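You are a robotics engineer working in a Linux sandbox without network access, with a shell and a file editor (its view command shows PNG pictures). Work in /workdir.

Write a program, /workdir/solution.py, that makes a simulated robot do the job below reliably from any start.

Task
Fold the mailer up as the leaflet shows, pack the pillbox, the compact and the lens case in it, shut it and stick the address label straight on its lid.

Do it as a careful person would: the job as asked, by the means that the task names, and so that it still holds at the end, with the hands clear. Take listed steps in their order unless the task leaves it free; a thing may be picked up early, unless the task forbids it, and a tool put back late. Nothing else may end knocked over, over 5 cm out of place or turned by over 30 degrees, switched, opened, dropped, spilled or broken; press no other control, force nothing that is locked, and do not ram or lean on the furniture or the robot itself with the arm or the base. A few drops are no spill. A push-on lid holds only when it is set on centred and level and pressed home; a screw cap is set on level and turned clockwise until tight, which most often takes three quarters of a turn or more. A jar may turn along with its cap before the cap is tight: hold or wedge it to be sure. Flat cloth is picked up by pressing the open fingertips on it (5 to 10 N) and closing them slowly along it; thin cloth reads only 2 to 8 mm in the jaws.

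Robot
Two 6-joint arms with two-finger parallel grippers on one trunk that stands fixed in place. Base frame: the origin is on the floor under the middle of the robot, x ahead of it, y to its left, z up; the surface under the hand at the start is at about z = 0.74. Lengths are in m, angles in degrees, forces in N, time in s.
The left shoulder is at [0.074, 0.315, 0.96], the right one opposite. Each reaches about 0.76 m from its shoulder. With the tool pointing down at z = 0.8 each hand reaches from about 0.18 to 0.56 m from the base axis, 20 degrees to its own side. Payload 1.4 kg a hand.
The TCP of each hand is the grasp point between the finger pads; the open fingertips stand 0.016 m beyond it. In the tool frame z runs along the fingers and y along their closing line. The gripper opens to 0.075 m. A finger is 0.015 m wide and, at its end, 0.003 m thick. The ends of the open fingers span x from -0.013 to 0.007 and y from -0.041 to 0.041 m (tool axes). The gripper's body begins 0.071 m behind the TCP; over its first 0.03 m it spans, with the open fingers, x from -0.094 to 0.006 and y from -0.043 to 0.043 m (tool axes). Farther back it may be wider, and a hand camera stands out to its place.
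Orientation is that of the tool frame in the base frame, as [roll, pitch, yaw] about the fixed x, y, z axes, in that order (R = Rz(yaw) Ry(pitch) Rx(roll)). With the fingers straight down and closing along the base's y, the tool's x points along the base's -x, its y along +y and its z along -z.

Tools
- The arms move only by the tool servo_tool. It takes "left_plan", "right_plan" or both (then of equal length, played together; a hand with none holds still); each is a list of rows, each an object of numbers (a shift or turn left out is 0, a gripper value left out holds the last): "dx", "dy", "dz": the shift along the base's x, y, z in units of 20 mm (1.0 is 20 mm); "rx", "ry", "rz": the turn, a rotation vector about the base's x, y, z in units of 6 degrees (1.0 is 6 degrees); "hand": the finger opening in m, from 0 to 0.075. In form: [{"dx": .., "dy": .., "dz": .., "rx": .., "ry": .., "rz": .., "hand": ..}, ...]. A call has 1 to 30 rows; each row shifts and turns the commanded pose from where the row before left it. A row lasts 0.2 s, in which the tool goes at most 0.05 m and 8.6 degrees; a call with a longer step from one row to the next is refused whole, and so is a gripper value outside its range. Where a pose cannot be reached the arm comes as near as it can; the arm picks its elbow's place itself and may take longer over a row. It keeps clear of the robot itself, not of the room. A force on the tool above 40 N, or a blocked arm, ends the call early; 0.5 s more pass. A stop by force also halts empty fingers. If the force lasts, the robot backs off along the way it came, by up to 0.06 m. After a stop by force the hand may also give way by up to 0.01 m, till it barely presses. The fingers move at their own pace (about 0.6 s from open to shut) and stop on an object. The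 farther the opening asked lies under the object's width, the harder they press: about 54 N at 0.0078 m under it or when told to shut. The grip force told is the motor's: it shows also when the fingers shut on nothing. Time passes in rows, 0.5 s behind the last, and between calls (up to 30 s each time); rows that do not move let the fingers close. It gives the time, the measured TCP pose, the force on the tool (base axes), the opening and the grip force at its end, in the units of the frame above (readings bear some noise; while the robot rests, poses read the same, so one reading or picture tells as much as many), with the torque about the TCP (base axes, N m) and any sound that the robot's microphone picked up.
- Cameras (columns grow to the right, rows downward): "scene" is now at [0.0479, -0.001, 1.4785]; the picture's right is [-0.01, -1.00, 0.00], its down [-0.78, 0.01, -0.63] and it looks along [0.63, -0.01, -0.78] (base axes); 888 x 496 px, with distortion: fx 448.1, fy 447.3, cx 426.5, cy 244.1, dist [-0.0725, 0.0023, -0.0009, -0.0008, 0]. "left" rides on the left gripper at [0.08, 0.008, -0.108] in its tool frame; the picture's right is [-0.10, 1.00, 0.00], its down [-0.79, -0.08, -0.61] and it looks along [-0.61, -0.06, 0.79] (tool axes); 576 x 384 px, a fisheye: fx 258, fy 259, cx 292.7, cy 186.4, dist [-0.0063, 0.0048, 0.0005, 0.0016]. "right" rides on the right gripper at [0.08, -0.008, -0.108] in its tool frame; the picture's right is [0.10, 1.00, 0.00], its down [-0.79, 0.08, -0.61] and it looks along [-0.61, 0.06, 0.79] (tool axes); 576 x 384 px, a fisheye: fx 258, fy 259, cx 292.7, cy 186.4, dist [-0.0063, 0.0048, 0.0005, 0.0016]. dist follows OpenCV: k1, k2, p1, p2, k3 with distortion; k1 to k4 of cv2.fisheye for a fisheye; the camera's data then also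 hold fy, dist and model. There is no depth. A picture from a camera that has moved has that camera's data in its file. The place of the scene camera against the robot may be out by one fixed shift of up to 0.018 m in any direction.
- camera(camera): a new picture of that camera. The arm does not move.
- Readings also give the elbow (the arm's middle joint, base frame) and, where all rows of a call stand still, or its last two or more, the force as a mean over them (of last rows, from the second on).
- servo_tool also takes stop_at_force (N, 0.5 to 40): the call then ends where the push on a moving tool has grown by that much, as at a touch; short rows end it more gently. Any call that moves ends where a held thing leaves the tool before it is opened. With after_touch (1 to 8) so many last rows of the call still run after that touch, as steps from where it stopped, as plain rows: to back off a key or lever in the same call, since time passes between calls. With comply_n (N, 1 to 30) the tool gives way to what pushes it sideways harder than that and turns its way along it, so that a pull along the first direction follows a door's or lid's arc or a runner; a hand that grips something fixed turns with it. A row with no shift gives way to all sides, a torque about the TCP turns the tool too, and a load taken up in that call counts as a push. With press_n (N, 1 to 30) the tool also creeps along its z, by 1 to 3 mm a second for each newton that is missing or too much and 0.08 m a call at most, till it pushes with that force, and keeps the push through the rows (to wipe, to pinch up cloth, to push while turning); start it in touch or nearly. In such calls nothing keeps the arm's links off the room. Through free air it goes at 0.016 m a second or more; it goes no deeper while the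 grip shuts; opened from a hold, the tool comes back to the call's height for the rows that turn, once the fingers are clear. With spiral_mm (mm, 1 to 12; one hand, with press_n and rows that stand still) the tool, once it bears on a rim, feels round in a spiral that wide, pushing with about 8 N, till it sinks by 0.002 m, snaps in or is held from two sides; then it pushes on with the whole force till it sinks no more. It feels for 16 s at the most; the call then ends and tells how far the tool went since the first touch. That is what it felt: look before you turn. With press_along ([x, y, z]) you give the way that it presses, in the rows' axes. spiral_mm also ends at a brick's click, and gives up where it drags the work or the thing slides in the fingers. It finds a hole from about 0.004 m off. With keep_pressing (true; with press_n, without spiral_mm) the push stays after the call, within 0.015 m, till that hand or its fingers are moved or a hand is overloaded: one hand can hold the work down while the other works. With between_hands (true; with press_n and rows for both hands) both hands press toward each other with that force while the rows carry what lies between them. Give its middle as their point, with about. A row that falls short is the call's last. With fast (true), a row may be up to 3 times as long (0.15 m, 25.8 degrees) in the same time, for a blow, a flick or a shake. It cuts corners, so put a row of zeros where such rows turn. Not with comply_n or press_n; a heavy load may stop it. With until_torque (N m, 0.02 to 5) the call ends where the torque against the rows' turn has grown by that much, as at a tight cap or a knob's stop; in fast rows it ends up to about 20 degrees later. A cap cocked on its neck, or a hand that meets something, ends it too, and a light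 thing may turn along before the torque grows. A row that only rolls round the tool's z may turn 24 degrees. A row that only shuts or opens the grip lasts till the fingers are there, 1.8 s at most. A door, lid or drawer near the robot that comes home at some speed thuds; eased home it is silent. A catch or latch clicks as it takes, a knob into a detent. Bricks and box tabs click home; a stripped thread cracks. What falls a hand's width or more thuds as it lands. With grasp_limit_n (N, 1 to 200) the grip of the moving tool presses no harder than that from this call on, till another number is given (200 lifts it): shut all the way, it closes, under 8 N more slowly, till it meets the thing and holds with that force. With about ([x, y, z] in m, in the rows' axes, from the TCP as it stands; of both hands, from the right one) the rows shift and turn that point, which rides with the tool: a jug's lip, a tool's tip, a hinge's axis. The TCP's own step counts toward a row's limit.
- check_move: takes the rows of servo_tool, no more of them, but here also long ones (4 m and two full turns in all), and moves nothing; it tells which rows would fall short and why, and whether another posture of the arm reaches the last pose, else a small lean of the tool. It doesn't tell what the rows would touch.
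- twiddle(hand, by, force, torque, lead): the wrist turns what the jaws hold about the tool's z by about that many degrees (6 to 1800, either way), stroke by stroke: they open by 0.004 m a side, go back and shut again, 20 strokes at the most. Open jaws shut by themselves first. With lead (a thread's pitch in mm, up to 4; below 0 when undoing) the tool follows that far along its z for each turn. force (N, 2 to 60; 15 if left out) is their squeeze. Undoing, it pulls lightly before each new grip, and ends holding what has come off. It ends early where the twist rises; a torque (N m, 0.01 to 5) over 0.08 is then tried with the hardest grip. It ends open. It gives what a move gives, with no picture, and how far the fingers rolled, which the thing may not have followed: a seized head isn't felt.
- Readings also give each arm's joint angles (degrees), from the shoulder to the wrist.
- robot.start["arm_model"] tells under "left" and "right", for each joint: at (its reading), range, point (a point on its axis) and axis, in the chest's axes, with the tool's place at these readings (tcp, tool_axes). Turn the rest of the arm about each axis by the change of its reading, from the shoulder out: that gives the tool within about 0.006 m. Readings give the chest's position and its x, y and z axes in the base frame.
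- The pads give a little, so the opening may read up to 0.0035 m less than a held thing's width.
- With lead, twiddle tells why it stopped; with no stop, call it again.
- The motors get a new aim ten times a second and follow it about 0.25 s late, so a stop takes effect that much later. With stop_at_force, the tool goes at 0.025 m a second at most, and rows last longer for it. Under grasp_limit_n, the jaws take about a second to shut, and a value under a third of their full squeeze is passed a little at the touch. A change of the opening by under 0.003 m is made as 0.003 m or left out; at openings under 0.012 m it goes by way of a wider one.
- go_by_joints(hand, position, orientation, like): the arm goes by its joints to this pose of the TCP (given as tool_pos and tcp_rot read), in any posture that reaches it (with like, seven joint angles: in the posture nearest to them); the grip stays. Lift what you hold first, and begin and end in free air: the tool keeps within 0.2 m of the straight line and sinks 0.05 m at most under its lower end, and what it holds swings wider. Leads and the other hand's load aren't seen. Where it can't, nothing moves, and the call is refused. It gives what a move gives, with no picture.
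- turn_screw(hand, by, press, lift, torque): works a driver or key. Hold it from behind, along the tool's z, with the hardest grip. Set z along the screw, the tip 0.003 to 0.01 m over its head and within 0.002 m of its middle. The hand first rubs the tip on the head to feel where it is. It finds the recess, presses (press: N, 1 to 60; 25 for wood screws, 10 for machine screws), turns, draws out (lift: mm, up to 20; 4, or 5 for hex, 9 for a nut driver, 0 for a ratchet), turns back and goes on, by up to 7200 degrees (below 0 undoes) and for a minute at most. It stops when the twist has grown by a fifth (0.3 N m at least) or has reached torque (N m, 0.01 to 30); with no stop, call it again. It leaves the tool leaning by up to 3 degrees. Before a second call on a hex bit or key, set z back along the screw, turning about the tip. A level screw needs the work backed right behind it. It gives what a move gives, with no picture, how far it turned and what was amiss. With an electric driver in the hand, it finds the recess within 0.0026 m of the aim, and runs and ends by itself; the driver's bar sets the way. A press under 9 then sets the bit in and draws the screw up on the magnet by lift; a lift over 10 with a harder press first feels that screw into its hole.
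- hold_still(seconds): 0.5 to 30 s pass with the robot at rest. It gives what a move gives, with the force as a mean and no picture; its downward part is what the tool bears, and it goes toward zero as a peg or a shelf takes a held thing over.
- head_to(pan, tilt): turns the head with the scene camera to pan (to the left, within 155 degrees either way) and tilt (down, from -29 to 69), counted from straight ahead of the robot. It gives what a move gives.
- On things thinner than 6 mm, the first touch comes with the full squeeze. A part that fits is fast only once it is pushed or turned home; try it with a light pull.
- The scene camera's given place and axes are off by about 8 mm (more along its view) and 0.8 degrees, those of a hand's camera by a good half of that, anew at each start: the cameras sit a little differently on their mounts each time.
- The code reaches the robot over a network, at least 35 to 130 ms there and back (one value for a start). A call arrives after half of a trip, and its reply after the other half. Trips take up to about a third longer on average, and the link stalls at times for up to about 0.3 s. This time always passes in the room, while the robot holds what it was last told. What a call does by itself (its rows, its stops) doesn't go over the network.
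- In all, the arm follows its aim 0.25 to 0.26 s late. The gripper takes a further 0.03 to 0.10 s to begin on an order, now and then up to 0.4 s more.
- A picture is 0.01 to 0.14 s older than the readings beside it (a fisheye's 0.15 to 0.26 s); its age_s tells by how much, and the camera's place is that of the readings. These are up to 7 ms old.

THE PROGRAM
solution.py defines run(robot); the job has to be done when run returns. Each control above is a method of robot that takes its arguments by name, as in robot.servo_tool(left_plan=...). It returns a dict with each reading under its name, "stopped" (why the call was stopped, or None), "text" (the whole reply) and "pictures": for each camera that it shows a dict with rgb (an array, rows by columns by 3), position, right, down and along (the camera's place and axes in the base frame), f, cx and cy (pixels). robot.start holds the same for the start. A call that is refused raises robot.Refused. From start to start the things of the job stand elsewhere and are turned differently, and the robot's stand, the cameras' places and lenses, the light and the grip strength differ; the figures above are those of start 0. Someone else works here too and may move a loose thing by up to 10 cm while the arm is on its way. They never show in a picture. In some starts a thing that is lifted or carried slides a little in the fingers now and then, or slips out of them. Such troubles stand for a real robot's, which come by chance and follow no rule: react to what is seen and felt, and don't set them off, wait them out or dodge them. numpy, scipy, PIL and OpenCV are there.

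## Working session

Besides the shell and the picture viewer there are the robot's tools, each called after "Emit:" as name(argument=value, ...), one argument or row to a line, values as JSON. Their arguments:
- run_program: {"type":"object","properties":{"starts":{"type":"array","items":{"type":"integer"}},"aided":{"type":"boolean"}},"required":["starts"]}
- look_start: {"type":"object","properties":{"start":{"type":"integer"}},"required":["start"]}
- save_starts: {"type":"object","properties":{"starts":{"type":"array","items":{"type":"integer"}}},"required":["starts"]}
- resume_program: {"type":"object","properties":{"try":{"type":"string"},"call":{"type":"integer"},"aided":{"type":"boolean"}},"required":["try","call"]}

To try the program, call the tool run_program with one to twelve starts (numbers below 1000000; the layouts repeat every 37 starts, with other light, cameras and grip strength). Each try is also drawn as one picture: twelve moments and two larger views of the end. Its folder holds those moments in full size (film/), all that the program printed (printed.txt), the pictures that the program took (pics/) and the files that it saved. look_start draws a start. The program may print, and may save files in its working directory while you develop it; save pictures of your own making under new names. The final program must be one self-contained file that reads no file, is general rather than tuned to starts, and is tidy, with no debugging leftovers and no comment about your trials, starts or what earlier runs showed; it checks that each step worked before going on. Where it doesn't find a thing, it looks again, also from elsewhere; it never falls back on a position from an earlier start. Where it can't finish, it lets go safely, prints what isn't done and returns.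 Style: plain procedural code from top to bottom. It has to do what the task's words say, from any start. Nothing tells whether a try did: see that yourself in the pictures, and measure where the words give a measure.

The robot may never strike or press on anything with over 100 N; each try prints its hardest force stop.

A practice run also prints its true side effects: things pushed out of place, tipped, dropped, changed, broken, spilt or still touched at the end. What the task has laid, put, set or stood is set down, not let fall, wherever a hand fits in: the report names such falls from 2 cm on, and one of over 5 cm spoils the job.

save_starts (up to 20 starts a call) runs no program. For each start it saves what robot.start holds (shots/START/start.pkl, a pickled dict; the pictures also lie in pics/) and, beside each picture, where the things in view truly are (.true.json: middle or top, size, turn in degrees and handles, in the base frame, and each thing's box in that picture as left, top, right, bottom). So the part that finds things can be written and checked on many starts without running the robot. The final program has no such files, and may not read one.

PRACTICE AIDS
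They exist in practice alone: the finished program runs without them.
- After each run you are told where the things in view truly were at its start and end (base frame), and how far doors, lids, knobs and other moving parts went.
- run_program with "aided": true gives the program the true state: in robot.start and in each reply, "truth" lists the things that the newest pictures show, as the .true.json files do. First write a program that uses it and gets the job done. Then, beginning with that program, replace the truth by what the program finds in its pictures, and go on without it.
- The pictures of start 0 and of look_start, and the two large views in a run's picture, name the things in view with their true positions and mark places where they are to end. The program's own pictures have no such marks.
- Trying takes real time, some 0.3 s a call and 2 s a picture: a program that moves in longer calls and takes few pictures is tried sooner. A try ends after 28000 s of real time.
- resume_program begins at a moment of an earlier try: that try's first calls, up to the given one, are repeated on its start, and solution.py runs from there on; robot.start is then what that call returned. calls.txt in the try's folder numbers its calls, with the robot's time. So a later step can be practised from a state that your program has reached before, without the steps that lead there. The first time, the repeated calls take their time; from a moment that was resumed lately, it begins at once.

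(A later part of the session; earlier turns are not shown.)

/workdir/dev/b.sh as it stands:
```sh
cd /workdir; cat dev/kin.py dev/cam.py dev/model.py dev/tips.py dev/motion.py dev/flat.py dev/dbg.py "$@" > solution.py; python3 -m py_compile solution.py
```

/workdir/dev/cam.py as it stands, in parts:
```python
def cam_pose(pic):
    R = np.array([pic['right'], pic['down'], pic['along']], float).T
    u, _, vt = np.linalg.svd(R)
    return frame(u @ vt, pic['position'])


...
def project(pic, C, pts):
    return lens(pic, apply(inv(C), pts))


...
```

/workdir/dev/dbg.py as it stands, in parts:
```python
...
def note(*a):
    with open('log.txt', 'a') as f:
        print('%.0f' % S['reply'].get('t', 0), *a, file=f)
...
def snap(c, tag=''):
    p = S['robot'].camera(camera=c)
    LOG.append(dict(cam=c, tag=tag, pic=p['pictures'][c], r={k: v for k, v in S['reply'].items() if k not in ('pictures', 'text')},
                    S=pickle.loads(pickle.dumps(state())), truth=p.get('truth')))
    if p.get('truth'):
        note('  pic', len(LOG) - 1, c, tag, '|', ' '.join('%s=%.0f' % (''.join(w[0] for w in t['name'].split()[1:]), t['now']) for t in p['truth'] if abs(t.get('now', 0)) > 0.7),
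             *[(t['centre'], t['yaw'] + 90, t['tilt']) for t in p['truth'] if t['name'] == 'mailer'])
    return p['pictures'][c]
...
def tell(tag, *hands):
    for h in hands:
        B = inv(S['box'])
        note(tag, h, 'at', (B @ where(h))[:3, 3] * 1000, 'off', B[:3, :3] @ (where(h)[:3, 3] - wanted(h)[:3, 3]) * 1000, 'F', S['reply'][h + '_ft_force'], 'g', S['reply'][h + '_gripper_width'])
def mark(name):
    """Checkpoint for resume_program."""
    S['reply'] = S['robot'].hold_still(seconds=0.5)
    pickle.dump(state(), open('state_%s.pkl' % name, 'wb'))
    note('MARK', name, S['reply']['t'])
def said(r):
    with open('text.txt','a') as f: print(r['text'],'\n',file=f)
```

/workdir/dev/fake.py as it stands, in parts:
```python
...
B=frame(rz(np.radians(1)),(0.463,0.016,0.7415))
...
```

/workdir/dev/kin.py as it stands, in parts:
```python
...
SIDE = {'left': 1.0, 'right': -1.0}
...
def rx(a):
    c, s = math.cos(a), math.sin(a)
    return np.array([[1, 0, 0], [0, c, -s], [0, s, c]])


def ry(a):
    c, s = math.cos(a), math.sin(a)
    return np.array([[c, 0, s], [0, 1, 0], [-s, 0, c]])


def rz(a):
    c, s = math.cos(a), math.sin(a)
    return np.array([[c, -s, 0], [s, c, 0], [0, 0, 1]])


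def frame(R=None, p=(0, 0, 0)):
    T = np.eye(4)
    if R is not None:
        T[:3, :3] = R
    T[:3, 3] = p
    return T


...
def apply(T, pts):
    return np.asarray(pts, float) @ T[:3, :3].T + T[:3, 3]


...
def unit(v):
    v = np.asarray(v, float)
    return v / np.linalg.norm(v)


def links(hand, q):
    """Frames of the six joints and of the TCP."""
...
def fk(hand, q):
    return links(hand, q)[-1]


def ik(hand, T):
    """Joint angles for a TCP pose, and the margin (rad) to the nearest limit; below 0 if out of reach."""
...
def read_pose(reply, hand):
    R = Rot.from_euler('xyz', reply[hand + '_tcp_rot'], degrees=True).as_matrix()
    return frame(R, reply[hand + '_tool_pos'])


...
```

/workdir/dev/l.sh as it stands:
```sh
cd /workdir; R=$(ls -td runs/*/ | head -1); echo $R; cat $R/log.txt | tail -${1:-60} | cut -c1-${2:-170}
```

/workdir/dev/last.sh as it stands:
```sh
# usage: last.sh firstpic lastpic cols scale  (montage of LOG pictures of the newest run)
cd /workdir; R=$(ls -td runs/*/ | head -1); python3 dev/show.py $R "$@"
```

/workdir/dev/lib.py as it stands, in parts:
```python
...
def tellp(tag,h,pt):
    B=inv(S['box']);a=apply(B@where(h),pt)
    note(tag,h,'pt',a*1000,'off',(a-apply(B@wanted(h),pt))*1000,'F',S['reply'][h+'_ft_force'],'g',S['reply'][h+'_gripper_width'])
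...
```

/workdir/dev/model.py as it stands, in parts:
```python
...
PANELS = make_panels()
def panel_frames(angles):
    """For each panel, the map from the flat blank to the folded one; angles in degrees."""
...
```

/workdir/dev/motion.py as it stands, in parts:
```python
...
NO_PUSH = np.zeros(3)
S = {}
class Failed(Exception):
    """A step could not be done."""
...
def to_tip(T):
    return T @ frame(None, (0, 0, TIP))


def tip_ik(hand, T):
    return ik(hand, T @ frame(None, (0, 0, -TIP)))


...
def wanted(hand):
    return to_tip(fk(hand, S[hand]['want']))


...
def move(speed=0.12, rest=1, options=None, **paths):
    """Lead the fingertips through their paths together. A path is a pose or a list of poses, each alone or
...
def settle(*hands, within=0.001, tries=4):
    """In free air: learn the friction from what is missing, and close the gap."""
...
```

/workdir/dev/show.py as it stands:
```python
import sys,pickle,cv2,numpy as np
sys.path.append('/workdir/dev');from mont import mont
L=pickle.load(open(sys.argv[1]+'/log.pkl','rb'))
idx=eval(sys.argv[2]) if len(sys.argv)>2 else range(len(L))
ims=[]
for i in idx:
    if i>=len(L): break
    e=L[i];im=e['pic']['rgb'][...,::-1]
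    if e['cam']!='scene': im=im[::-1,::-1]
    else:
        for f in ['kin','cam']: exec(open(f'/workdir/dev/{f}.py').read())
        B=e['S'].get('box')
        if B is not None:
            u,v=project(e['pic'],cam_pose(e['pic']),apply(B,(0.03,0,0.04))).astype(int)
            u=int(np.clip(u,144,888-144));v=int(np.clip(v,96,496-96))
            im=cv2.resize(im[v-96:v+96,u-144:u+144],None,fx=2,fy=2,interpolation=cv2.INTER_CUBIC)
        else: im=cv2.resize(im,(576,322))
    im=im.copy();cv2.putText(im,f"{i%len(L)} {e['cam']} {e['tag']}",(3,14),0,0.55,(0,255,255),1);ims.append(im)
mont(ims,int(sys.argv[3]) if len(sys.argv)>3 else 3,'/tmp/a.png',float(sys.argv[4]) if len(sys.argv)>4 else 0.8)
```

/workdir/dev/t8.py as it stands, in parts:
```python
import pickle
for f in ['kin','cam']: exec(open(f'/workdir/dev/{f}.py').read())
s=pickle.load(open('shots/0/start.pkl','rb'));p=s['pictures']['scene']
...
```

```bash
cd /workdir; echo 'grep hold_still $R/calls.txt | tail -4 | tr "\n" ";"' >> dev/l.sh; sh dev/l.sh 70 ; sh dev/last.sh "[2,3,5,7,8,10,11,12]" 4 0.8
```

```text
runs/016_start0/
105 hold left at [35.1 -1.5  2. ] off [-4.9 -1.5  0.5] F [1.5, -1.4, 19.1] g 0.0695
107 drag left at [6.3 1.7 0.6] off [-8.7  1.7 -0.9] F [10.9, -2.2, 9.6] g 0.0698
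111   pic 0 left  |  ([0.392, 0.018, 0.741], 6.0, 0)
111 fit 202 0.99 [384.7  23.6 742.7] [-0.   1.   5.6]
115 hold left at [40.4 -2.3  4.3] off [ 0.4 -2.3  2.8] F [1.8, -2.0, 8.6] g 0.0695
117 drag left at [12.7 -0.7  3.7] off [-2.3 -0.7  2.2] F [9.2, -5.3, -1.0] g 0.0695
121   pic 1 left  |  ([0.379, 0.017, 0.741], 6.0, 0)
121 fit 204 0.99 [371.   22.5 743. ] [0.1 1.1 5.8]
129 hold left at [36.6 71.6  3.5] off [-3.4  1.6  2. ] F [2.9, -1.2, 16.3] g 0.0195
130 MARK over 130.0
140 out right pt [-130.1  -53.8  -13.8] off [4.9 6.2 6.2] F [0.7, 0.3, 1.6] g 0.075
140   pic 2 right  |  ([0.379, 0.017, 0.742], 6.0, 0)
142 in right pt [-112.6  -46.4  -10. ] off [ 3.4 13.6  8. ] F [-5.0, -5.9, 2.7] g 0.075
142   pic 3 right  |  ([0.379, 0.017, 0.742], 6.0, 0)
144 lift right pt [-109.4  -50.3   -5.9] off [-2.1  9.7  4.7] F [-3.7, -0.7, -7.8] g 0.075
144   pic 4 right  | fw=3 ([0.381, 0.016, 0.742], 7.0, 1)
145 lift right pt [-108.6  -50.7    0.5] off [-2.   9.3  5.6] F [-3.6, -1.0, -6.9] g 0.075
145   pic 5 right  | fw=4 bw=2 ([0.382, 0.016, 0.744], 7.0, 2)
146 lift right pt [-108.1  -51.     5.2] off [-2.7  9.   4.9] F [-3.4, -1.2, -8.6] g 0.075
146   pic 6 right  | fw=6 bw=3 ([0.382, 0.016, 0.745], 7.0, 3)
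148 lift right pt [-107.1  -51.3    9.4] off [-3.4  8.7  3.8] F [-2.9, -0.8, -8.9] g 0.075
148   pic 7 right  | fw=8 bw=4 ([0.382, 0.016, 0.745], 7.0, 4)
149 lift right pt [-105.4  -51.5   17.2] off [-6.4  8.5  1.7] F [-2.8, -1.2, -8.6] g 0.075
149   pic 8 right  | fw=11 low=2 lbe=2 bw=4 llw=1 ([0.382, 0.016, 0.748], 7.0, 4)
151 lift right pt [-102.   -54.1   23.4] off [-9.3  5.9 -1.1] F [-3.9, -0.5, -9.3] g 0.075
151   pic 9 right  | fw=12 low=4 lbe=3 bw=4 llw=3 ([0.385, 0.015, 0.751], 9.0, 6)
152 lift right pt [-98.  -57.4  28.7] off [-13.    2.6  -3.6] F [-3.4, -1.7, -9.5] g 0.075
152   pic 10 right  | fw=13 low=6 lbe=5 bw=5 llw=4 ([0.387, 0.015, 0.754], 10.0, 7)
152   pic 11 scene  | fw=13 low=6 lbe=5 bw=5 llw=4 ([0.387, 0.015, 0.754], 10.0, 7)
156   pic 12 right  | lbe=1 llw=1 ([0.389, 0.014, 0.742], 11.0, 0)
158 MARK lift 157.5
41 69.2 s hold_still;60 99.5 s hold_still;78 130.0 s hold_still;104 157.5 s hold_still;
```

View /tmp/a.png

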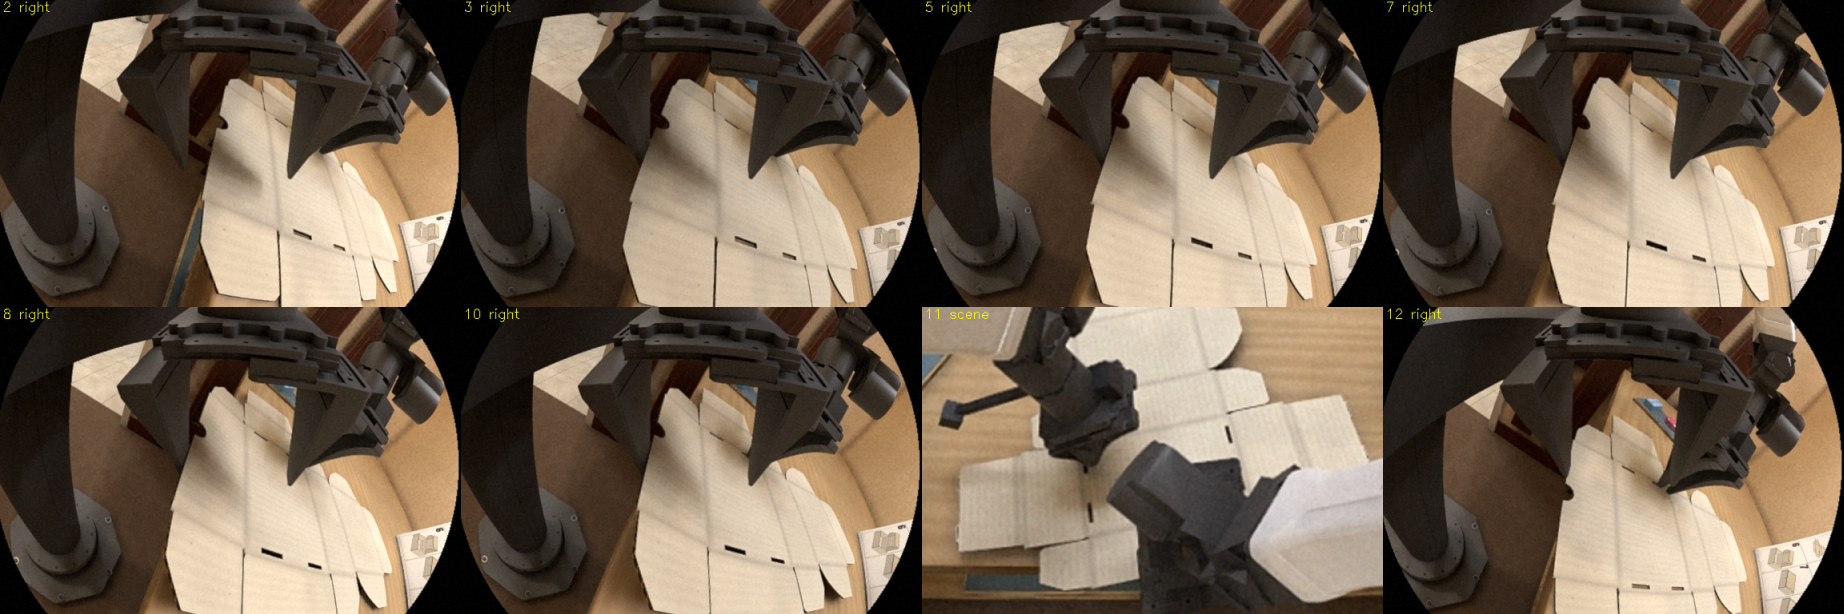

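```bash
cd /workdir; cat > dev/geo.py <<'E'
# dev only: shapes of the hands, clearances, drawing
import pickle,sys
for f in ['kin','cam','model','motion']: exec(open(f'/workdir/dev/{f}.py').read())
from scipy.spatial import ConvexHull,cKDTree
np.set_printoptions(precision=1,suppress=True,linewidth=200)
def pose(p,heading,pitch=0,roll=0,point=(0,0,0)):
    R=rz(math.radians(heading))@rx(math.pi+math.radians(roll))@ry(-math.radians(pitch))
    return frame(R,np.asarray(p,float)-R@point)
def boxv(lo,hi): return np.array([[x,y,z] for x in (lo[0],hi[0]) for y in (lo[1],hi[1]) for z in (lo[2],hi[2])],float)
def cyl(a,b,r,n=10):
    a,b=np.array(a,float),np.array(b,float);d=unit(b-a);u=unit(np.cross(d,(0.3,0.5,0.81)));v=np.cross(d,u)
    c=np.array([u*math.cos(t)+v*math.sin(t) for t in np.arange(n)*2*np.pi/n])*r
    return np.r_[a+c,b+c]
PROFILE=[(-0.003,0),(-0.013,-0.016),(-0.03,-0.036),(-0.052,-0.056),(-0.09,-0.076),(-0.094,-0.087)]
def hand_parts(g):
    P={}
    for s in (1,-1):
        for k,(a,b) in enumerate(zip(PROFILE,PROFILE[1:])):
            P['f%s%d'%('+' if s>0 else '-',k)]=np.array([(x,s*(g/2+t),z) for xm,z in (a,b) for x in (xm,0.007) for t in (0,min(0.003-0.32*z,0.027))])
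    P['rail']=boxv((-0.094,-0.048,-0.116),(0.006,0.048,-0.087))
    P['motor']=cyl((-0.044,0,-0.116),(-0.044,0,-0.16),0.03)
    P['cam']=boxv((0.066,-0.02,-0.142),(0.098,0.02,-0.112))
    P['bar']=cyl((-0.02,0,-0.135),(0.075,0,-0.135),0.008,6)
    return P
def arm_parts(h,T,g):
    q,m=tip_ik(h,T);L=links(h,q)
    P={k:apply(T,v) for k,v in hand_parts(g).items()}
    P['j5']=apply(L[4],cyl((-0.04,0,0),(0.04,0,0),0.033))
    P['l4']=apply(L[3],cyl((0,0,0),(0,0,0.074),0.032))
    P['j4']=apply(L[3],cyl((0,-0.04,0),(0,0.04,0),0.035))
    P['fore']=apply(L[2],cyl((-0.06,0,0.02),(-0.06,0,0.245),0.036))
    P['upper']=apply(L[1],cyl((0,0,0),(0,0,0.264),0.045))
    return P,q,m
def card_parts(B,angles):
    F=panel_frames(angles)
    return {n:apply(B@F[n],[(x,y,z) for x,y in v[3] for z in (-0.0015,0.0015)]) for n,v in PANELS.items()}
def gjk(A,Bv):
    """distance between two convex hulls (0 if they overlap), Frank-Wolfe with exact line search"""
    v=A.mean(0)-Bv.mean(0);lo=0
    for _ in range(60):
        w=A[np.argmin(A@v)]-Bv[np.argmax(Bv@v)];n=np.linalg.norm(v)
        if n<1e-4: return 0.0
        lo=max(lo,w@v/n)
        if n-lo<4e-4: break
        d=w-v;v=v+d*min(1,-(v@d)/(d@d))
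    return (lo+np.linalg.norm(v))/2 if lo>0 else 0.0
def nearest(P,Q,n=1,skip=()):
    out=[]
    sp={k:(v.mean(0),np.linalg.norm(v-v.mean(0),axis=1).max()) for k,v in P.items()}
    sq={k:(v.mean(0),np.linalg.norm(v-v.mean(0),axis=1).max()) for k,v in Q.items()}
    c=sorted((np.linalg.norm(sp[a][0]-sq[b][0])-sp[a][1]-sq[b][1],a,b) for a in P for b in Q if a not in skip and b not in skip)
    for lo,a,b in c:
        if len(out)>=n and lo>out[n-1][0]/1000: break
        out.append((round(float(gjk(P[a],Q[b]))*1000,1),a,b));out.sort()
    return out[:n]
def draw(groups,eye,at,size=(480,360),f=900,tag=''):
    """groups: list of (parts,colour). z-buffer by painter on small triangles."""
    z=unit(np.array(at,float)-eye);x=unit(np.cross(z,(0,0,1)) if abs(z[2])<0.999 else (0,-1,0));R=np.c_[x,np.cross(z,x),z]
    W,Hh=size;img=np.full((Hh,W,3),235,np.uint8);zb=np.full((Hh,W),9.0);yy,xx=np.mgrid[:Hh,:W]
    for parts,col in groups:
        for v in parts.values():
            c=(v-eye)@R;uv=c[:,:2]/c[:,2:]*f+(W/2,Hh/2);hull=ConvexHull(c)
            for s,e in zip(hull.simplices,hull.equations):
                if e[3]<=0: continue
                t=uv[s];x0,y0=np.clip(np.floor(t.min(0)).astype(int),0,size);x1,y1=np.clip(np.ceil(t.max(0)).astype(int)+1,0,size)
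                if x1<=x0 or y1<=y0: continue
                m=np.zeros((y1-y0,x1-x0),np.uint8);cv2.fillConvexPoly(m,np.round((t-(x0,y0))*16).astype(np.int32),1,shift=4)
                d=-e[3]/(e[0]*(xx[y0:y1,x0:x1]-W/2)/f+e[1]*(yy[y0:y1,x0:x1]-Hh/2)/f+e[2]-1e-12)
                k=(m>0)&(d<zb[y0:y1,x0:x1])&(d>c[:,2].min()-0.005)
                zb[y0:y1,x0:x1][k]=d[k];img[y0:y1,x0:x1][k]=np.array(col)*(0.45+0.55*abs(e[:3]@unit((0.3,0.6,0.75))))
    cv2.putText(img,tag,(3,14),0,0.5,(0,0,0),1)
    return img
E
cat > dev/t9.py <<'E'
exec(open('/workdir/dev/geo.py').read())
for run in ('010','011','015','016'):
  L=pickle.load(open(f'runs/{run}_start0/log.pkl','rb'))
  for e in (L[0],L[len(L)//2],L[-2]):
    P={h:arm_parts(h,to_tip(read_pose(e['r'],h)),e['r'][h+'_gripper_width'])[0] for h in SIDE}
    A={h:arm_parts(h,to_tip(e['S'][h]['aim']),e['r'][h+'_gripper_width'])[0] for h in SIDE}
    print(run,nearest(P['left'],P['right'],2),nearest(A['left'],A['right'],1))
L=pickle.load(open(f'runs/010_start0/log.pkl','rb'));e=L[7]
P={h:arm_parts(h,to_tip(read_pose(e['r'],h)),e['r'][h+'_gripper_width'])[0] for h in SIDE}
im=e['pic']['rgb'][...,::-1].copy();C=cam_pose(e['pic']);im=cv2.resize(im,None,fx=2,fy=2)
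for h in SIDE:
    for v in P[h].values(): cv2.polylines(im,[cv2.convexHull((project(e['pic'],C,v)*2).astype(np.int32))],True,(0,255,0),1)
cv2.imwrite('/tmp/a.png',im[200:900,300:1500])
E
python3 dev/t9.py
```

```text
010 [(56.6, 'j5', 'f-4'), (56.7, 'j5', 'f-3')] [(48.0, 'f-3', 'f-3')]
010 [(42.5, 'j5', 'f-3'), (42.6, 'j5', 'f-4')] [(5.6, 'f-3', 'f-0')]
010 [(42.1, 'j5', 'f-3'), (42.2, 'j5', 'f-4')] [(0.0, 'f-4', 'f-0')]
011 [(67.1, 'f-4', 'f-3'), (67.1, 'f-4', 'f-4')] [(55.2, 'f-4', 'f-3')]
011 [(46.8, 'f-4', 'f-3'), (47.1, 'f-4', 'f-2')] [(37.1, 'f-4', 'f-1')]
011 [(38.3, 'f-4', 'f-2'), (40.9, 'f-4', 'f-3')] [(39.4, 'f-4', 'f-0')]
015 [(343.4, 'f-4', 'upper'), (343.7, 'f-4', 'f+3')] [(344.7, 'f-4', 'upper')]
015 [(79.7, 'rail', 'f-3'), (80.3, 'rail', 'f-4')] [(62.2, 'rail', 'f-2')]
015 [(50.2, 'rail', 'f-2'), (50.5, 'rail', 'f-3')] [(68.0, 'rail', 'f-2')]
016 [(281.9, 'f-4', 'f+3'), (281.9, 'f-4', 'f+4')] [(275.5, 'f-4', 'f+3')]
016 [(59.1, 'rail', 'f-3'), (59.8, 'rail', 'f-2')] [(58.6, 'rail', 'f-3')]
016 [(47.9, 'rail', 'f-3'), (48.1, 'rail', 'f-2')] [(64.6, 'rail', 'f-3')]
```

View /tmp/a.png

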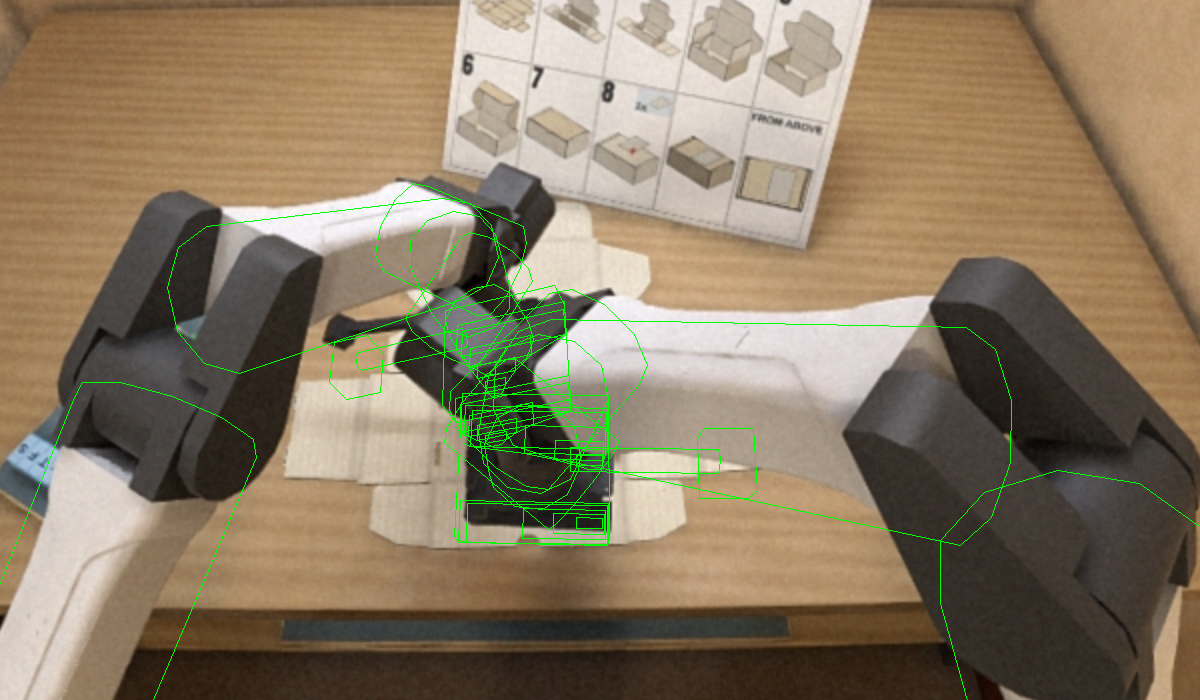

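```bash
cd /workdir; python3 - <<'E'
s=open('dev/geo.py').read()
s=s.replace("""    P['j5']=apply(L[4],cyl((-0.04,0,0),(0.04,0,0),0.033))
    P['l4']=apply(L[3],cyl((0,0,0),(0,0,0.074),0.032))
""","""    P['j5']=apply(L[4],cyl((-0.04,0,0),(0.033,0,0),0.031))
    P['m5']=apply(L[3],boxv((-0.092,-0.03,0.035),(-0.035,0.03,0.104)))
    P['l4']=apply(L[3],np.r_[boxv((-0.03,-0.03,-0.02),(0.02,0.03,0.025)),boxv((-0.07,-0.03,0.035),(-0.035,0.03,0.04))])
""")
open('dev/geo.py','w').write(s)
E
cat > dev/t9.py <<'E'
exec(open('/workdir/dev/geo.py').read())
for run in ('010','011'):
  L=pickle.load(open(f'runs/{run}_start0/log.pkl','rb'))
  for e in (L[0],L[len(L)//2],L[-2]):
    P={h:arm_parts(h,to_tip(read_pose(e['r'],h)),e['r'][h+'_gripper_width'])[0] for h in SIDE}
    print(run,nearest(P['left'],P['right'],2))
ims=[]
for run,i in (('011',2),('016',8)):
  e=pickle.load(open(f'runs/{run}_start0/log.pkl','rb'))[i]
  P=arm_parts('left',to_tip(fk('left',ik('left',read_pose(e['r'],'left'))[0]+e['S']['left']['offset'])),e['r']['left_gripper_width'])[0]
  C=fk('right',ik('right',read_pose(e['r'],'right'))[0]+e['S']['right']['offset'])@e['S']['right']['eye']
  im=cv2.resize((255*(e['pic']['rgb'][...,::-1]/255)**0.6).astype(np.uint8),None,fx=3,fy=3,interpolation=cv2.INTER_CUBIC)
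  for k,v in P.items():
    if k not in('upper','fore'): cv2.polylines(im,[cv2.convexHull((project(e['pic'],C,v)*3+1).astype(np.int32))],True,(0,255,0),1)
  ims.append(im[::-1,::-1][:650,1050:])
cv2.imwrite('/tmp/a.png',np.hstack(ims))
E
python3 dev/t9.py
```

```text
010 [(18.0, 'fore', 'm5'), (39.7, 'fore', 'l4')]
010 [(12.5, 'fore', 'm5'), (28.3, 'j4', 'm5')]
010 [(12.1, 'fore', 'm5'), (28.1, 'j4', 'm5')]
011 [(67.1, 'f-4', 'f-3'), (67.1, 'f-4', 'f-4')]
011 [(46.8, 'f-4', 'f-3'), (47.1, 'f-4', 'f-2')]
011 [(38.3, 'f-4', 'f-2'), (40.9, 'f-4', 'f-3')]
```

View /tmp/a.png

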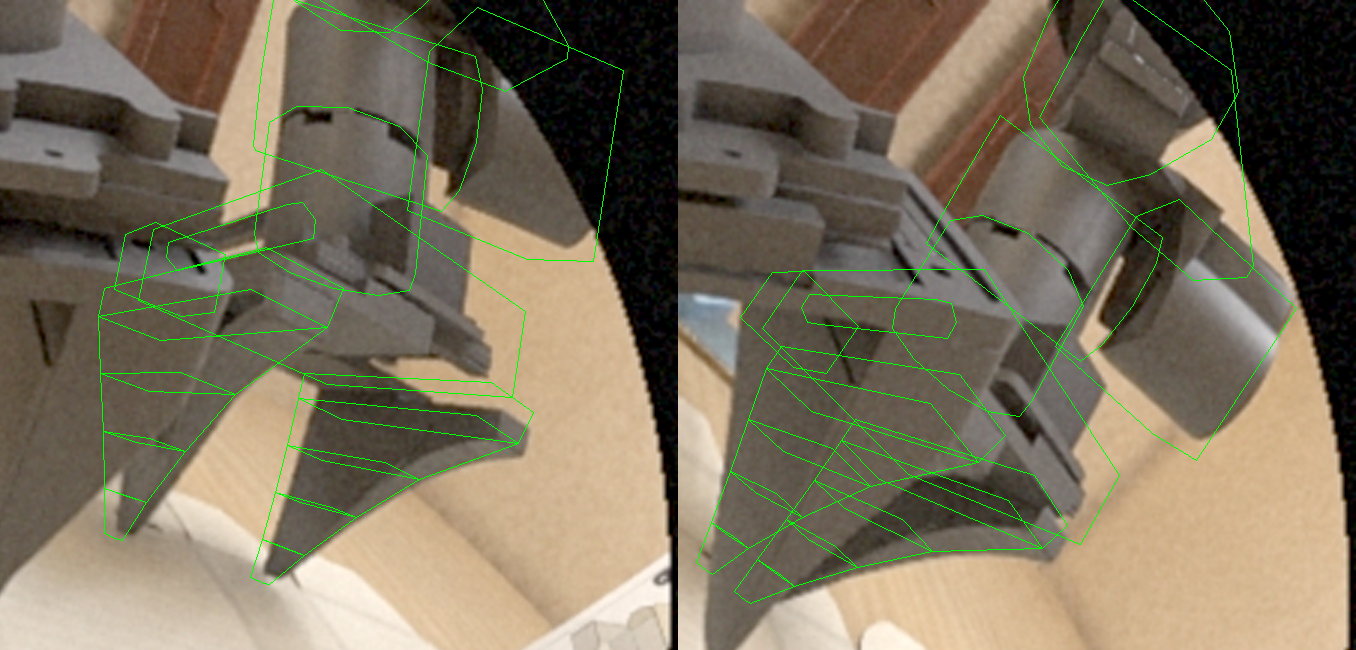

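```bash
cd /workdir; cat > dev/t9.py <<'E'
exec(open('/workdir/dev/geo.py').read())
B=frame(rz(0.1),(0.371,0.0225,0.7415))
Lh,q,m=arm_parts('left',B@pose((-0.04,0.035,0.0015),70,35,0),0.0);print(np.degrees(q))
for th in (0,30,60,90,110,130):
    a=math.radians(th);w=0.075 if th<40 else 0.03
    R,q,m=arm_parts('right',B@pose((-0.0565-0.048*math.cos(a),-0.05,0.048*math.sin(a)-0.002),270,30,max(10,min(35,100-th)),(0.002,w/2,0)),w)
    C=card_parts(B,{'front':th})
    print(th,np.degrees(q),nearest(Lh,R),nearest(Lh,C,1,('floor',)),nearest(R,C,1,('front',)))
E
python3 dev/t9.py
cat > dev/exp7.py <<'E'
FROM='016_start0/state_over'
def work():
    B=S['box']
    T=wanted('left');up=lambda T,d:frame(None,d)@T
    hold=lambda z:B@pose((-0.04,0.035,z),70,35,0)
    move(left=[(None,None,NO_PUSH),(up(T,(0,0,0.02)),0.0),hold(0.02)],speed=0.06);settle('left')
    move(left=[hold(0.0015),(None,None,(0,0,-12))],speed=0.03);tell('hold','left')
    w=0.075;pt=(0.002,w/2,0)
    f=lambda x,z,roll=35:B@pose((x,-0.04,z),270,20,roll,(0.002,w/2,0))
    move(right=[(f(-0.135,0.06),w),f(-0.135,-0.012)],speed=0.08);settle('right');tellp('out','right',pt)
    move(right=f(-0.113,-0.014),speed=0.02);tellp('in','right',pt);snap('right')
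    g=lambda a,r=0.05:f(-0.0565-r*math.cos(math.radians(a))-0.002*math.sin(math.radians(a)),r*math.sin(math.radians(a))-0.004*math.cos(math.radians(a)),max(10,min(35,100-a)))
    last=0
    for top in (30,50,70,90,110,130):
        move(right=[g(a) for a in range(last,top+1,10)],speed=0.03);tellp('push %d'%top,'right',pt)
        snap('right')
        last=max(0,top-70)
        move(right=[g(a) for a in range(top,last-1,-10)],speed=0.04);tellp('back','right',pt)
        snap('right')
    snap('scene')
    mark('lift')
E
sh dev/b.sh dev/lib.py dev/exp7.py
```

```text
[-32.4  32.  122.   13.7  33.   68.3]
0 [ 54.7  23.1 153.5 -41.4   2.7 -51.8] [(35.5, 'f-4', 'f-3')] [(13.5, 'f-0', 'front')] [(20.2, 'f+1', 'right front ear')]
30 [ 53.6  16.2 152.1 -33.1   1.9 -52.6] [(43.2, 'f+3', 'f-2')] [(12.9, 'f-0', 'front')] [(18.4, 'f+1', 'right front ear')]
60 [ 53.7  14.8 152.1 -31.6   2.  -52.5] [(46.2, 'f-4', 'f-3')] [(12.4, 'f-0', 'front')] [(18.0, 'f+1', 'right front ear')]
90 [ 40.8  20.4 126.5   7.4 -18.8 -53.3] [(25.5, 'rail', 'f-3')] [(0.0, 'f-1', 'front')] [(17.9, 'f+1', 'right front ear')]
110 [ 39.2  23.2 123.    8.6 -19.5 -54.8] [(20.5, 'rail', 'f-3')] [(0.0, 'f+1', 'front')] [(19.1, 'f+1', 'right front ear')]
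130 [ 37.9  26.6 120.1   8.5 -20.1 -56. ] [(14.8, 'rail', 'f-3')] [(0.0, 'f+0', 'front')] [(21.7, 'f+1', 'right front ear')]
```

Emit:
resume_program(
  try="016_start0",
  call=78,
  aided=true,
)

```text
start 0: the program ran to its end; ended at 206 s after 37 calls; force stops 0; side effects: lp box is still touched; picture: runs/017_start0/film.png
truly, at the start (base frame, m): mailer middle [0.463, 0.016, 0.741], turned -89.0 degrees; pillbox middle [0.403, 0.433, 0.759], turned 62.0 degrees; mailer inside top [0.467, 0.016, 0.743], turned -89.0 degrees; compact middle [0.474, 0.395, 0.758], turned 62.0 degrees; lens case middle [0.544, 0.357, 0.758], turned 62.0 degrees; address label middle [0.436, -0.342, 0.815], turned -82.0 degrees; label feeder middle [0.474, -0.336, 0.777], turned -82.0 degrees; mailer right inner wall middle [0.466, -0.173, 0.741], turned to 0.0 degrees (shut 90.0, open 0.0); mailer right wall top middle [0.465, -0.139, 0.741], turned to 0.0 degrees (shut 90.0, open 0.0); mailer right front ear middle [0.378, -0.095, 0.741], turned to -0.0 degrees (shut 90.0, open 0.0); lost property board middle [0.478, 0.392, 0.745], turned 62.0 degrees; mailer right outer wall middle [0.465, -0.104, 0.741], turned to -0.0 degrees (shut 90.0, open 0.0)
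truly, at the end (base frame, m): mailer middle [0.378, 0.016, 0.741], turned -84.0 degrees; mailer inside top [0.382, 0.016, 0.743], turned -84.0 degrees; compact middle [0.474, 0.395, 0.758], turned 62.0 degrees; lens case middle [0.544, 0.357, 0.758], turned 62.0 degrees; address label middle [0.436, -0.342, 0.815], turned -82.0 degrees; mailer front wall middle [0.291, 0.006, 0.742], turned to 0.0 degrees (shut 90.0, open 0.0); mailer left front ear middle [0.28, 0.116, 0.742], turned to 0.0 degrees (shut 90.0, open 0.0); mailer left outer wall middle [0.365, 0.135, 0.741], turned to 0.0 degrees (shut 90.0, open 0.0); mailer left wall top middle [0.361, 0.17, 0.742], turned to -0.0 degrees (shut 90.0, open 0.0); mailer back wall middle [0.466, 0.025, 0.742], turned to -0.0 degrees (shut 90.0, open 0.0); mailer left back ear middle [0.452, 0.134, 0.742], turned to 0.0 degrees (shut 90.0, open 0.0); mailer left inner wall middle [0.358, 0.204, 0.742], turned to -0.0 degrees (shut 90.0, open 0.0); mailer right front ear middle [0.304, -0.103, 0.742], turned to 0.0 degrees (shut 90.0, open 0.0); mailer right outer wall middle [0.391, -0.104, 0.742], turned to 0.0 degrees (shut 90.0, open 0.0); mailer right back ear middle [0.476, -0.084, 0.742], turned to 0.0 degrees (shut 90.0, open 0.0); mailer right wall top middle [0.395, -0.138, 0.742], turned to -0.0 degrees (shut 90.0, open 0.0)
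truly, parts that move: mailer right inner wall turns from 90 (shut) to 0 (open) degrees: 0 at the start, 0 to 0 on the way, -0 at the end; mailer right wall top turns from 90 (shut) to 0 (open) degrees: 0 at the start, 0 to 0 on the way, -0 at the end; mailer right front ear turns from 90 (shut) to 0 (open) degrees: -0 at the start, -0 to -0 on the way, 0 at the end; mailer right outer wall turns from 90 (shut) to 0 (open) degrees: -0 at the start, -0 to -0 on the way, 0 at the end; mailer left back ear turns from 90 (shut) to 0 (open) degrees: 0 at the start, 0 to 0 on the way, 0 at the end; mailer left outer wall turns from 90 (shut) to 0 (open) degrees: 0 at the start, 0 to 0 on the way, 0 at the end; mailer left wall top turns from 90 (shut) to 0 (open) degrees: 0 at the start, 0 to 0 on the way, -0 at the end; mailer back wall turns from 90 (shut) to 0 (open) degrees: 0 at the start, 0 to 0 on the way, -0 at the end
```

```bash
cd /workdir; sh dev/l.sh 70 ; sh dev/last.sh "[0,1,3,5,7,9,11,13]" 4 0.8
```

```text
runs/017_start0/
136 hold left at [-44.5  38.    3.5] off [-4.5  3.   2. ] F [1.5, 1.7, 20.1] g 0.0
147 out right pt [-135.6  -43.6   51.3] off [-0.6 -3.6 63.3] F [-1.2, -5.2, 2.8] g 0.075
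149 in right pt [-102.   -23.8   55.8] off [11.  16.2 69.8] F [-4.5, -5.4, 3.1] g 0.075
149   pic 0 right  |  ([0.378, 0.016, 0.741], 6.0, 0)
151 push 30 right pt [-83.5 -12.8 106.7] off [17.4 27.2 85.1] F [-0.4, 1.1, -6.0] g 0.075
151   pic 1 right  |  ([0.378, 0.016, 0.741], 6.0, 0)
154 back right pt [-103.8  -33.5   63.4] off [ 2.7  6.5 67.4] F [1.6, 0.3, 5.8] g 0.075
154   pic 2 right  |  ([0.378, 0.016, 0.741], 6.0, 0)
157 push 50 right pt [-72.9 -12.1 121.5] off [17.3 27.9 85.8] F [-1.1, 1.1, -6.2] g 0.075
157   pic 3 right  |  ([0.378, 0.016, 0.741], 6.0, 0)
160 back right pt [-104.1  -33.3   64. ] off [ 2.4  6.7 68. ] F [1.1, -0.1, 3.2] g 0.075
160   pic 4 right  |  ([0.378, 0.016, 0.741], 6.0, 0)
164 push 70 right pt [-66.6 -24.1 114.2] off [ 8.9 15.9 68.6] F [-5.9, -5.4, -1.3] g 0.075
164   pic 5 right  |  ([0.378, 0.016, 0.741], 6.0, 0)
169 back right pt [-103.4  -33.2   65.1] off [ 3.1  6.8 69.1] F [2.5, 0.4, 5.5] g 0.075
169   pic 6 right  |  ([0.378, 0.016, 0.741], 6.0, 0)
175 push 90 right pt [-50.9 -20.8 121. ] off [ 7.6 19.2 71. ] F [-8.6, -6.3, -0.6] g 0.075
175   pic 7 right  |  ([0.378, 0.016, 0.741], 6.0, 0)
181 back right pt [-101.5  -32.1   81.2] off [ 2.7  7.9 67.9] F [1.6, -1.0, 4.5] g 0.075
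181   pic 8 right  |  ([0.378, 0.016, 0.741], 6.0, 0)
188 push 110 right pt [-45.5 -22.9 121.3] off [-4.3 17.1 73. ] F [-12.4, -9.5, 1.5] g 0.0745
188   pic 9 right  |  ([0.378, 0.016, 0.741], 6.0, 0)
193 back right pt [-93.2 -32.5  95. ] off [ 2.8  7.5 65.9] F [2.3, 0.2, 5.0] g 0.075
193   pic 10 right  |  ([0.378, 0.016, 0.741], 6.0, 0)
200 push 130 right pt [-21.6 -24.3 108.7] off [ 4.3 15.7 67.8] F [-6.4, -3.9, 0.5] g 0.075
200   pic 11 right  |  ([0.378, 0.016, 0.741], 6.0, 0)
205 back right pt [-72.2 -18.  124.3] off [11. 22. 83.] F [5.5, 6.0, -0.6] g 0.075
205   pic 12 right  |  ([0.378, 0.016, 0.741], 6.0, 0)
205   pic 13 scene  |  ([0.378, 0.016, 0.741], 6.0, 0)
206 MARK lift 206.3
41 69.2 s hold_still;60 99.5 s hold_still;78 130.0 s hold_still;115 206.3 s hold_still;
```

View /tmp/a.png

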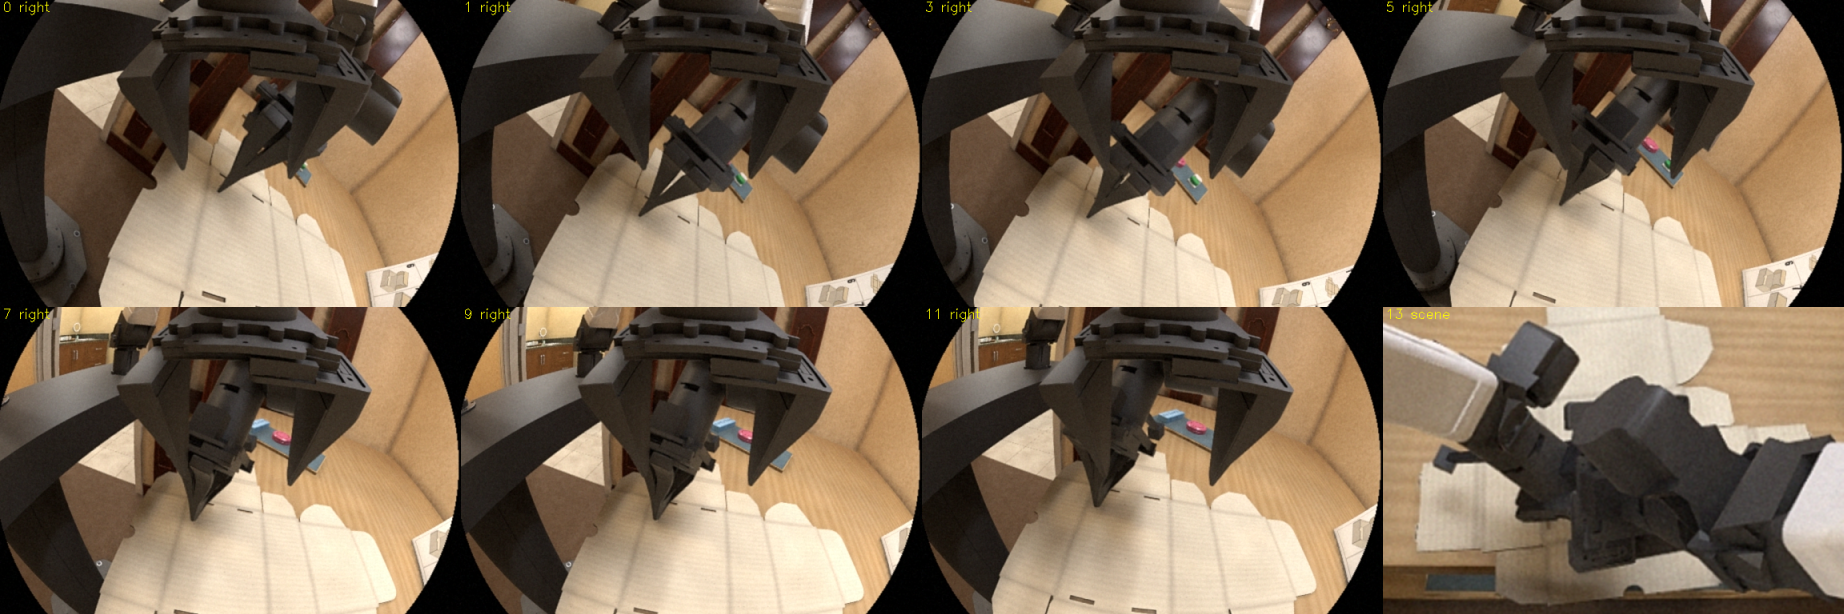

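```bash
cd /workdir; grep -v "^\(left_\|right_\|t:\|chest\|head\|$\)" runs/017_start0/text.txt | grep -v "joints allow" | sort | uniq -c | sort -rn | head -8 | cut -c1-420; cat > dev/t9.py <<'E'
exec(open('/workdir/dev/geo.py').read())
L=pickle.load(open(f'runs/017_start0/log.pkl','rb'))
B=L[0]['S']['box']
for z in (0.06,0.045,0.03,0.0):
    R,q,m=arm_parts('right',B@pose((-0.135,-0.04,z),270,20,35,(0.002,0.0375,0)),0.075)
    print(z,np.degrees(q),nearest({k:R[k] for k in R if k[0] in 'frcbm' and k!='fore'},{k:R[k] for k in ('upper',)},2),{k:(R[k].min(0)*1000).round() for k in ('cam','rail','f+4','j4')})
E
python3 dev/t9.py
```

```text
      2 the left forearm leant on something, up to 5 N
      1 the left forearm leant on something, up to 6 N
      1 right hand out of reach, approached as far as the arm can: row 26 (row 26: the arm would meet the robot's body; short by 0.019 m and 1.0 degrees)
      1 right hand out of reach, approached as far as the arm can: row 1 (row 1: the arm would meet the robot's body; short by 0.014 m and 1.0 degrees)
0.06 [ 66.3   6.7 144.6  -7.5  17.5 -41.6] [(148.4, 'cam', 'upper'), (162.1, 'bar', 'upper')] {'cam': array([ 202., -173.,  871.]), 'rail': array([146., -81., 861.]), 'f+4': array([147., -72., 843.]), 'j4': array([  99., -145., 1001.])}
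0.045 [ 66.3  10.  145.8 -12.   17.5 -41.6] [(154.4, 'cam', 'upper'), (166.4, 'bar', 'upper')] {'cam': array([ 202., -173.,  856.]), 'rail': array([146., -81., 846.]), 'f+4': array([147., -72., 828.]), 'j4': array([  99., -145.,  986.])}
0.03 [ 66.3  13.6 146.7 -16.6  17.5 -41.6] [(161.3, 'cam', 'upper'), (171.5, 'bar', 'upper')] {'cam': array([ 202., -173.,  841.]), 'rail': array([146., -81., 831.]), 'f+4': array([147., -72., 813.]), 'j4': array([  99., -145.,  971.])}
0.0 [ 66.3  21.5 147.8 -25.5  17.5 -41.6] [(177.1, 'cam', 'upper'), (184.1, 'bar', 'upper')] {'cam': array([ 202., -173.,  811.]), 'rail': array([146., -81., 801.]), 'f+4': array([147., -72., 783.]), 'j4': array([  99., -145.,  941.])}
```

View /workdir/runs/017_start0/film.png

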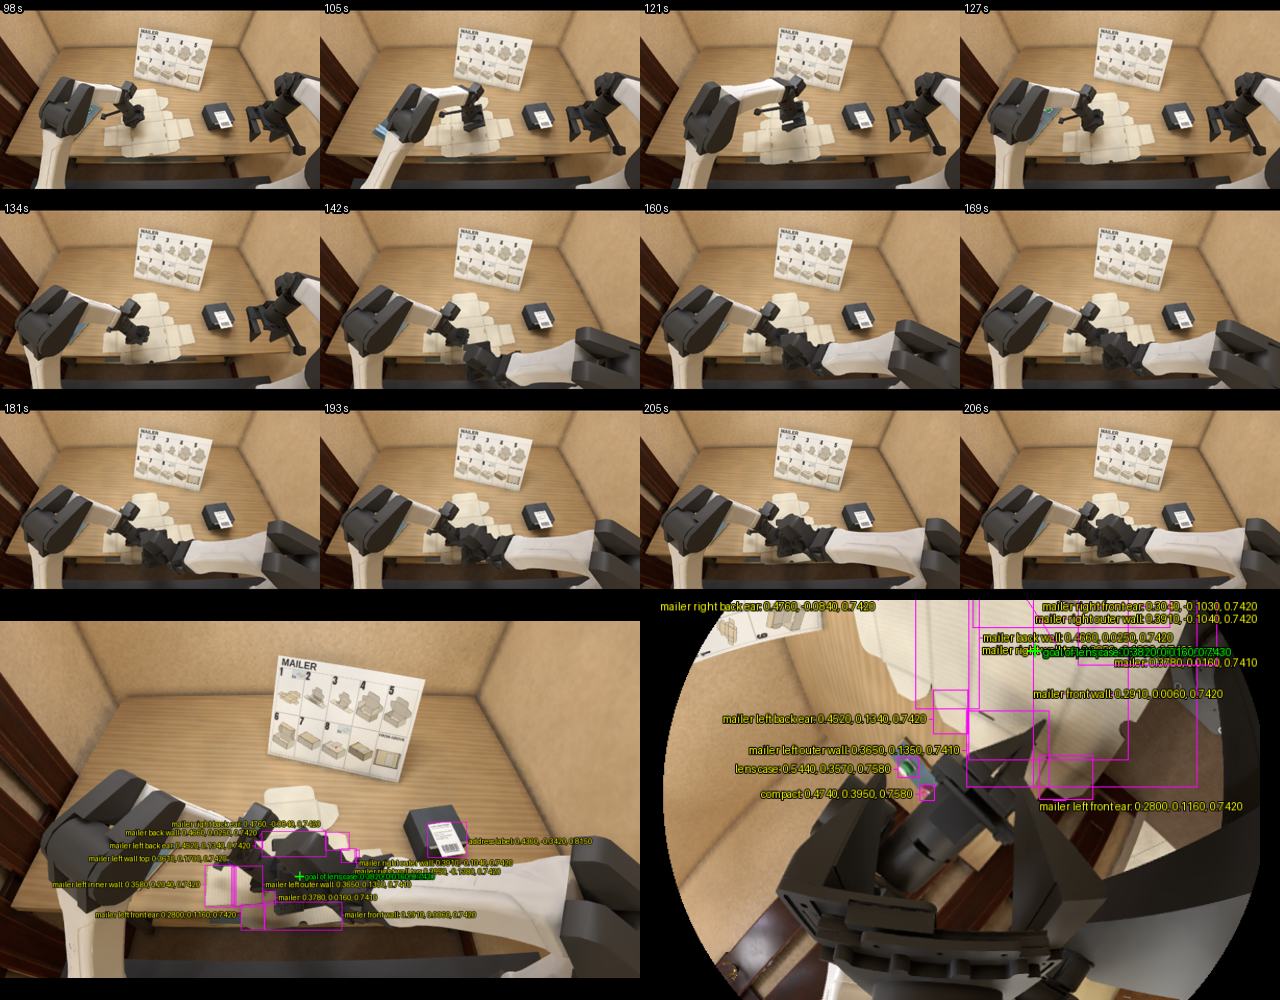

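```bash
cd /workdir; python3 - <<'E'
s=open('dev/dbg.py').read()
s=s[:s.index('def said')]+'''def said(r):
    for l in r['text'].split('\\n'):
        if l.strip() and not l.startswith(('left_','right_','t:','chest','head')) and 'joints allow' not in l:
            note('SAID',l[:200])
            if 'out of reach' in l: raise Failed(l[:60])
'''
open('dev/dbg.py','w').write(s)
s=open('dev/exp7.py').read()
s=s.replace("roll=35:B@pose((x,-0.04,z),270,20,roll","roll=18:B@pose((x,-0.065,z),270,25,roll").replace("max(10,min(35,100-a))","max(10,min(18+a/3,100-a))").replace("f(-0.135,0.06),w),f(-0.135,-0.012)","f(-0.128,0.06),w),f(-0.128,-0.014)").replace("f(-0.113,-0.014)","f(-0.110,-0.014)")
s=s.replace("g=lambda a,r=0.05:f(-0.0565-r*math.cos(math.radians(a))-0.002*math.sin(math.radians(a)),r*math.sin(math.radians(a))-0.004*math.cos(math.radians(a))","g=lambda a,r=0.047:f(-0.0565-r*math.cos(math.radians(a))-0.002*math.sin(math.radians(a)),r*math.sin(math.radians(a))-0.012*max(0,math.cos(math.radians(a)))")
open('dev/exp7.py','w').write(s)
E
sh dev/b.sh dev/lib.py dev/exp7.py
```

```text
(no output)
```

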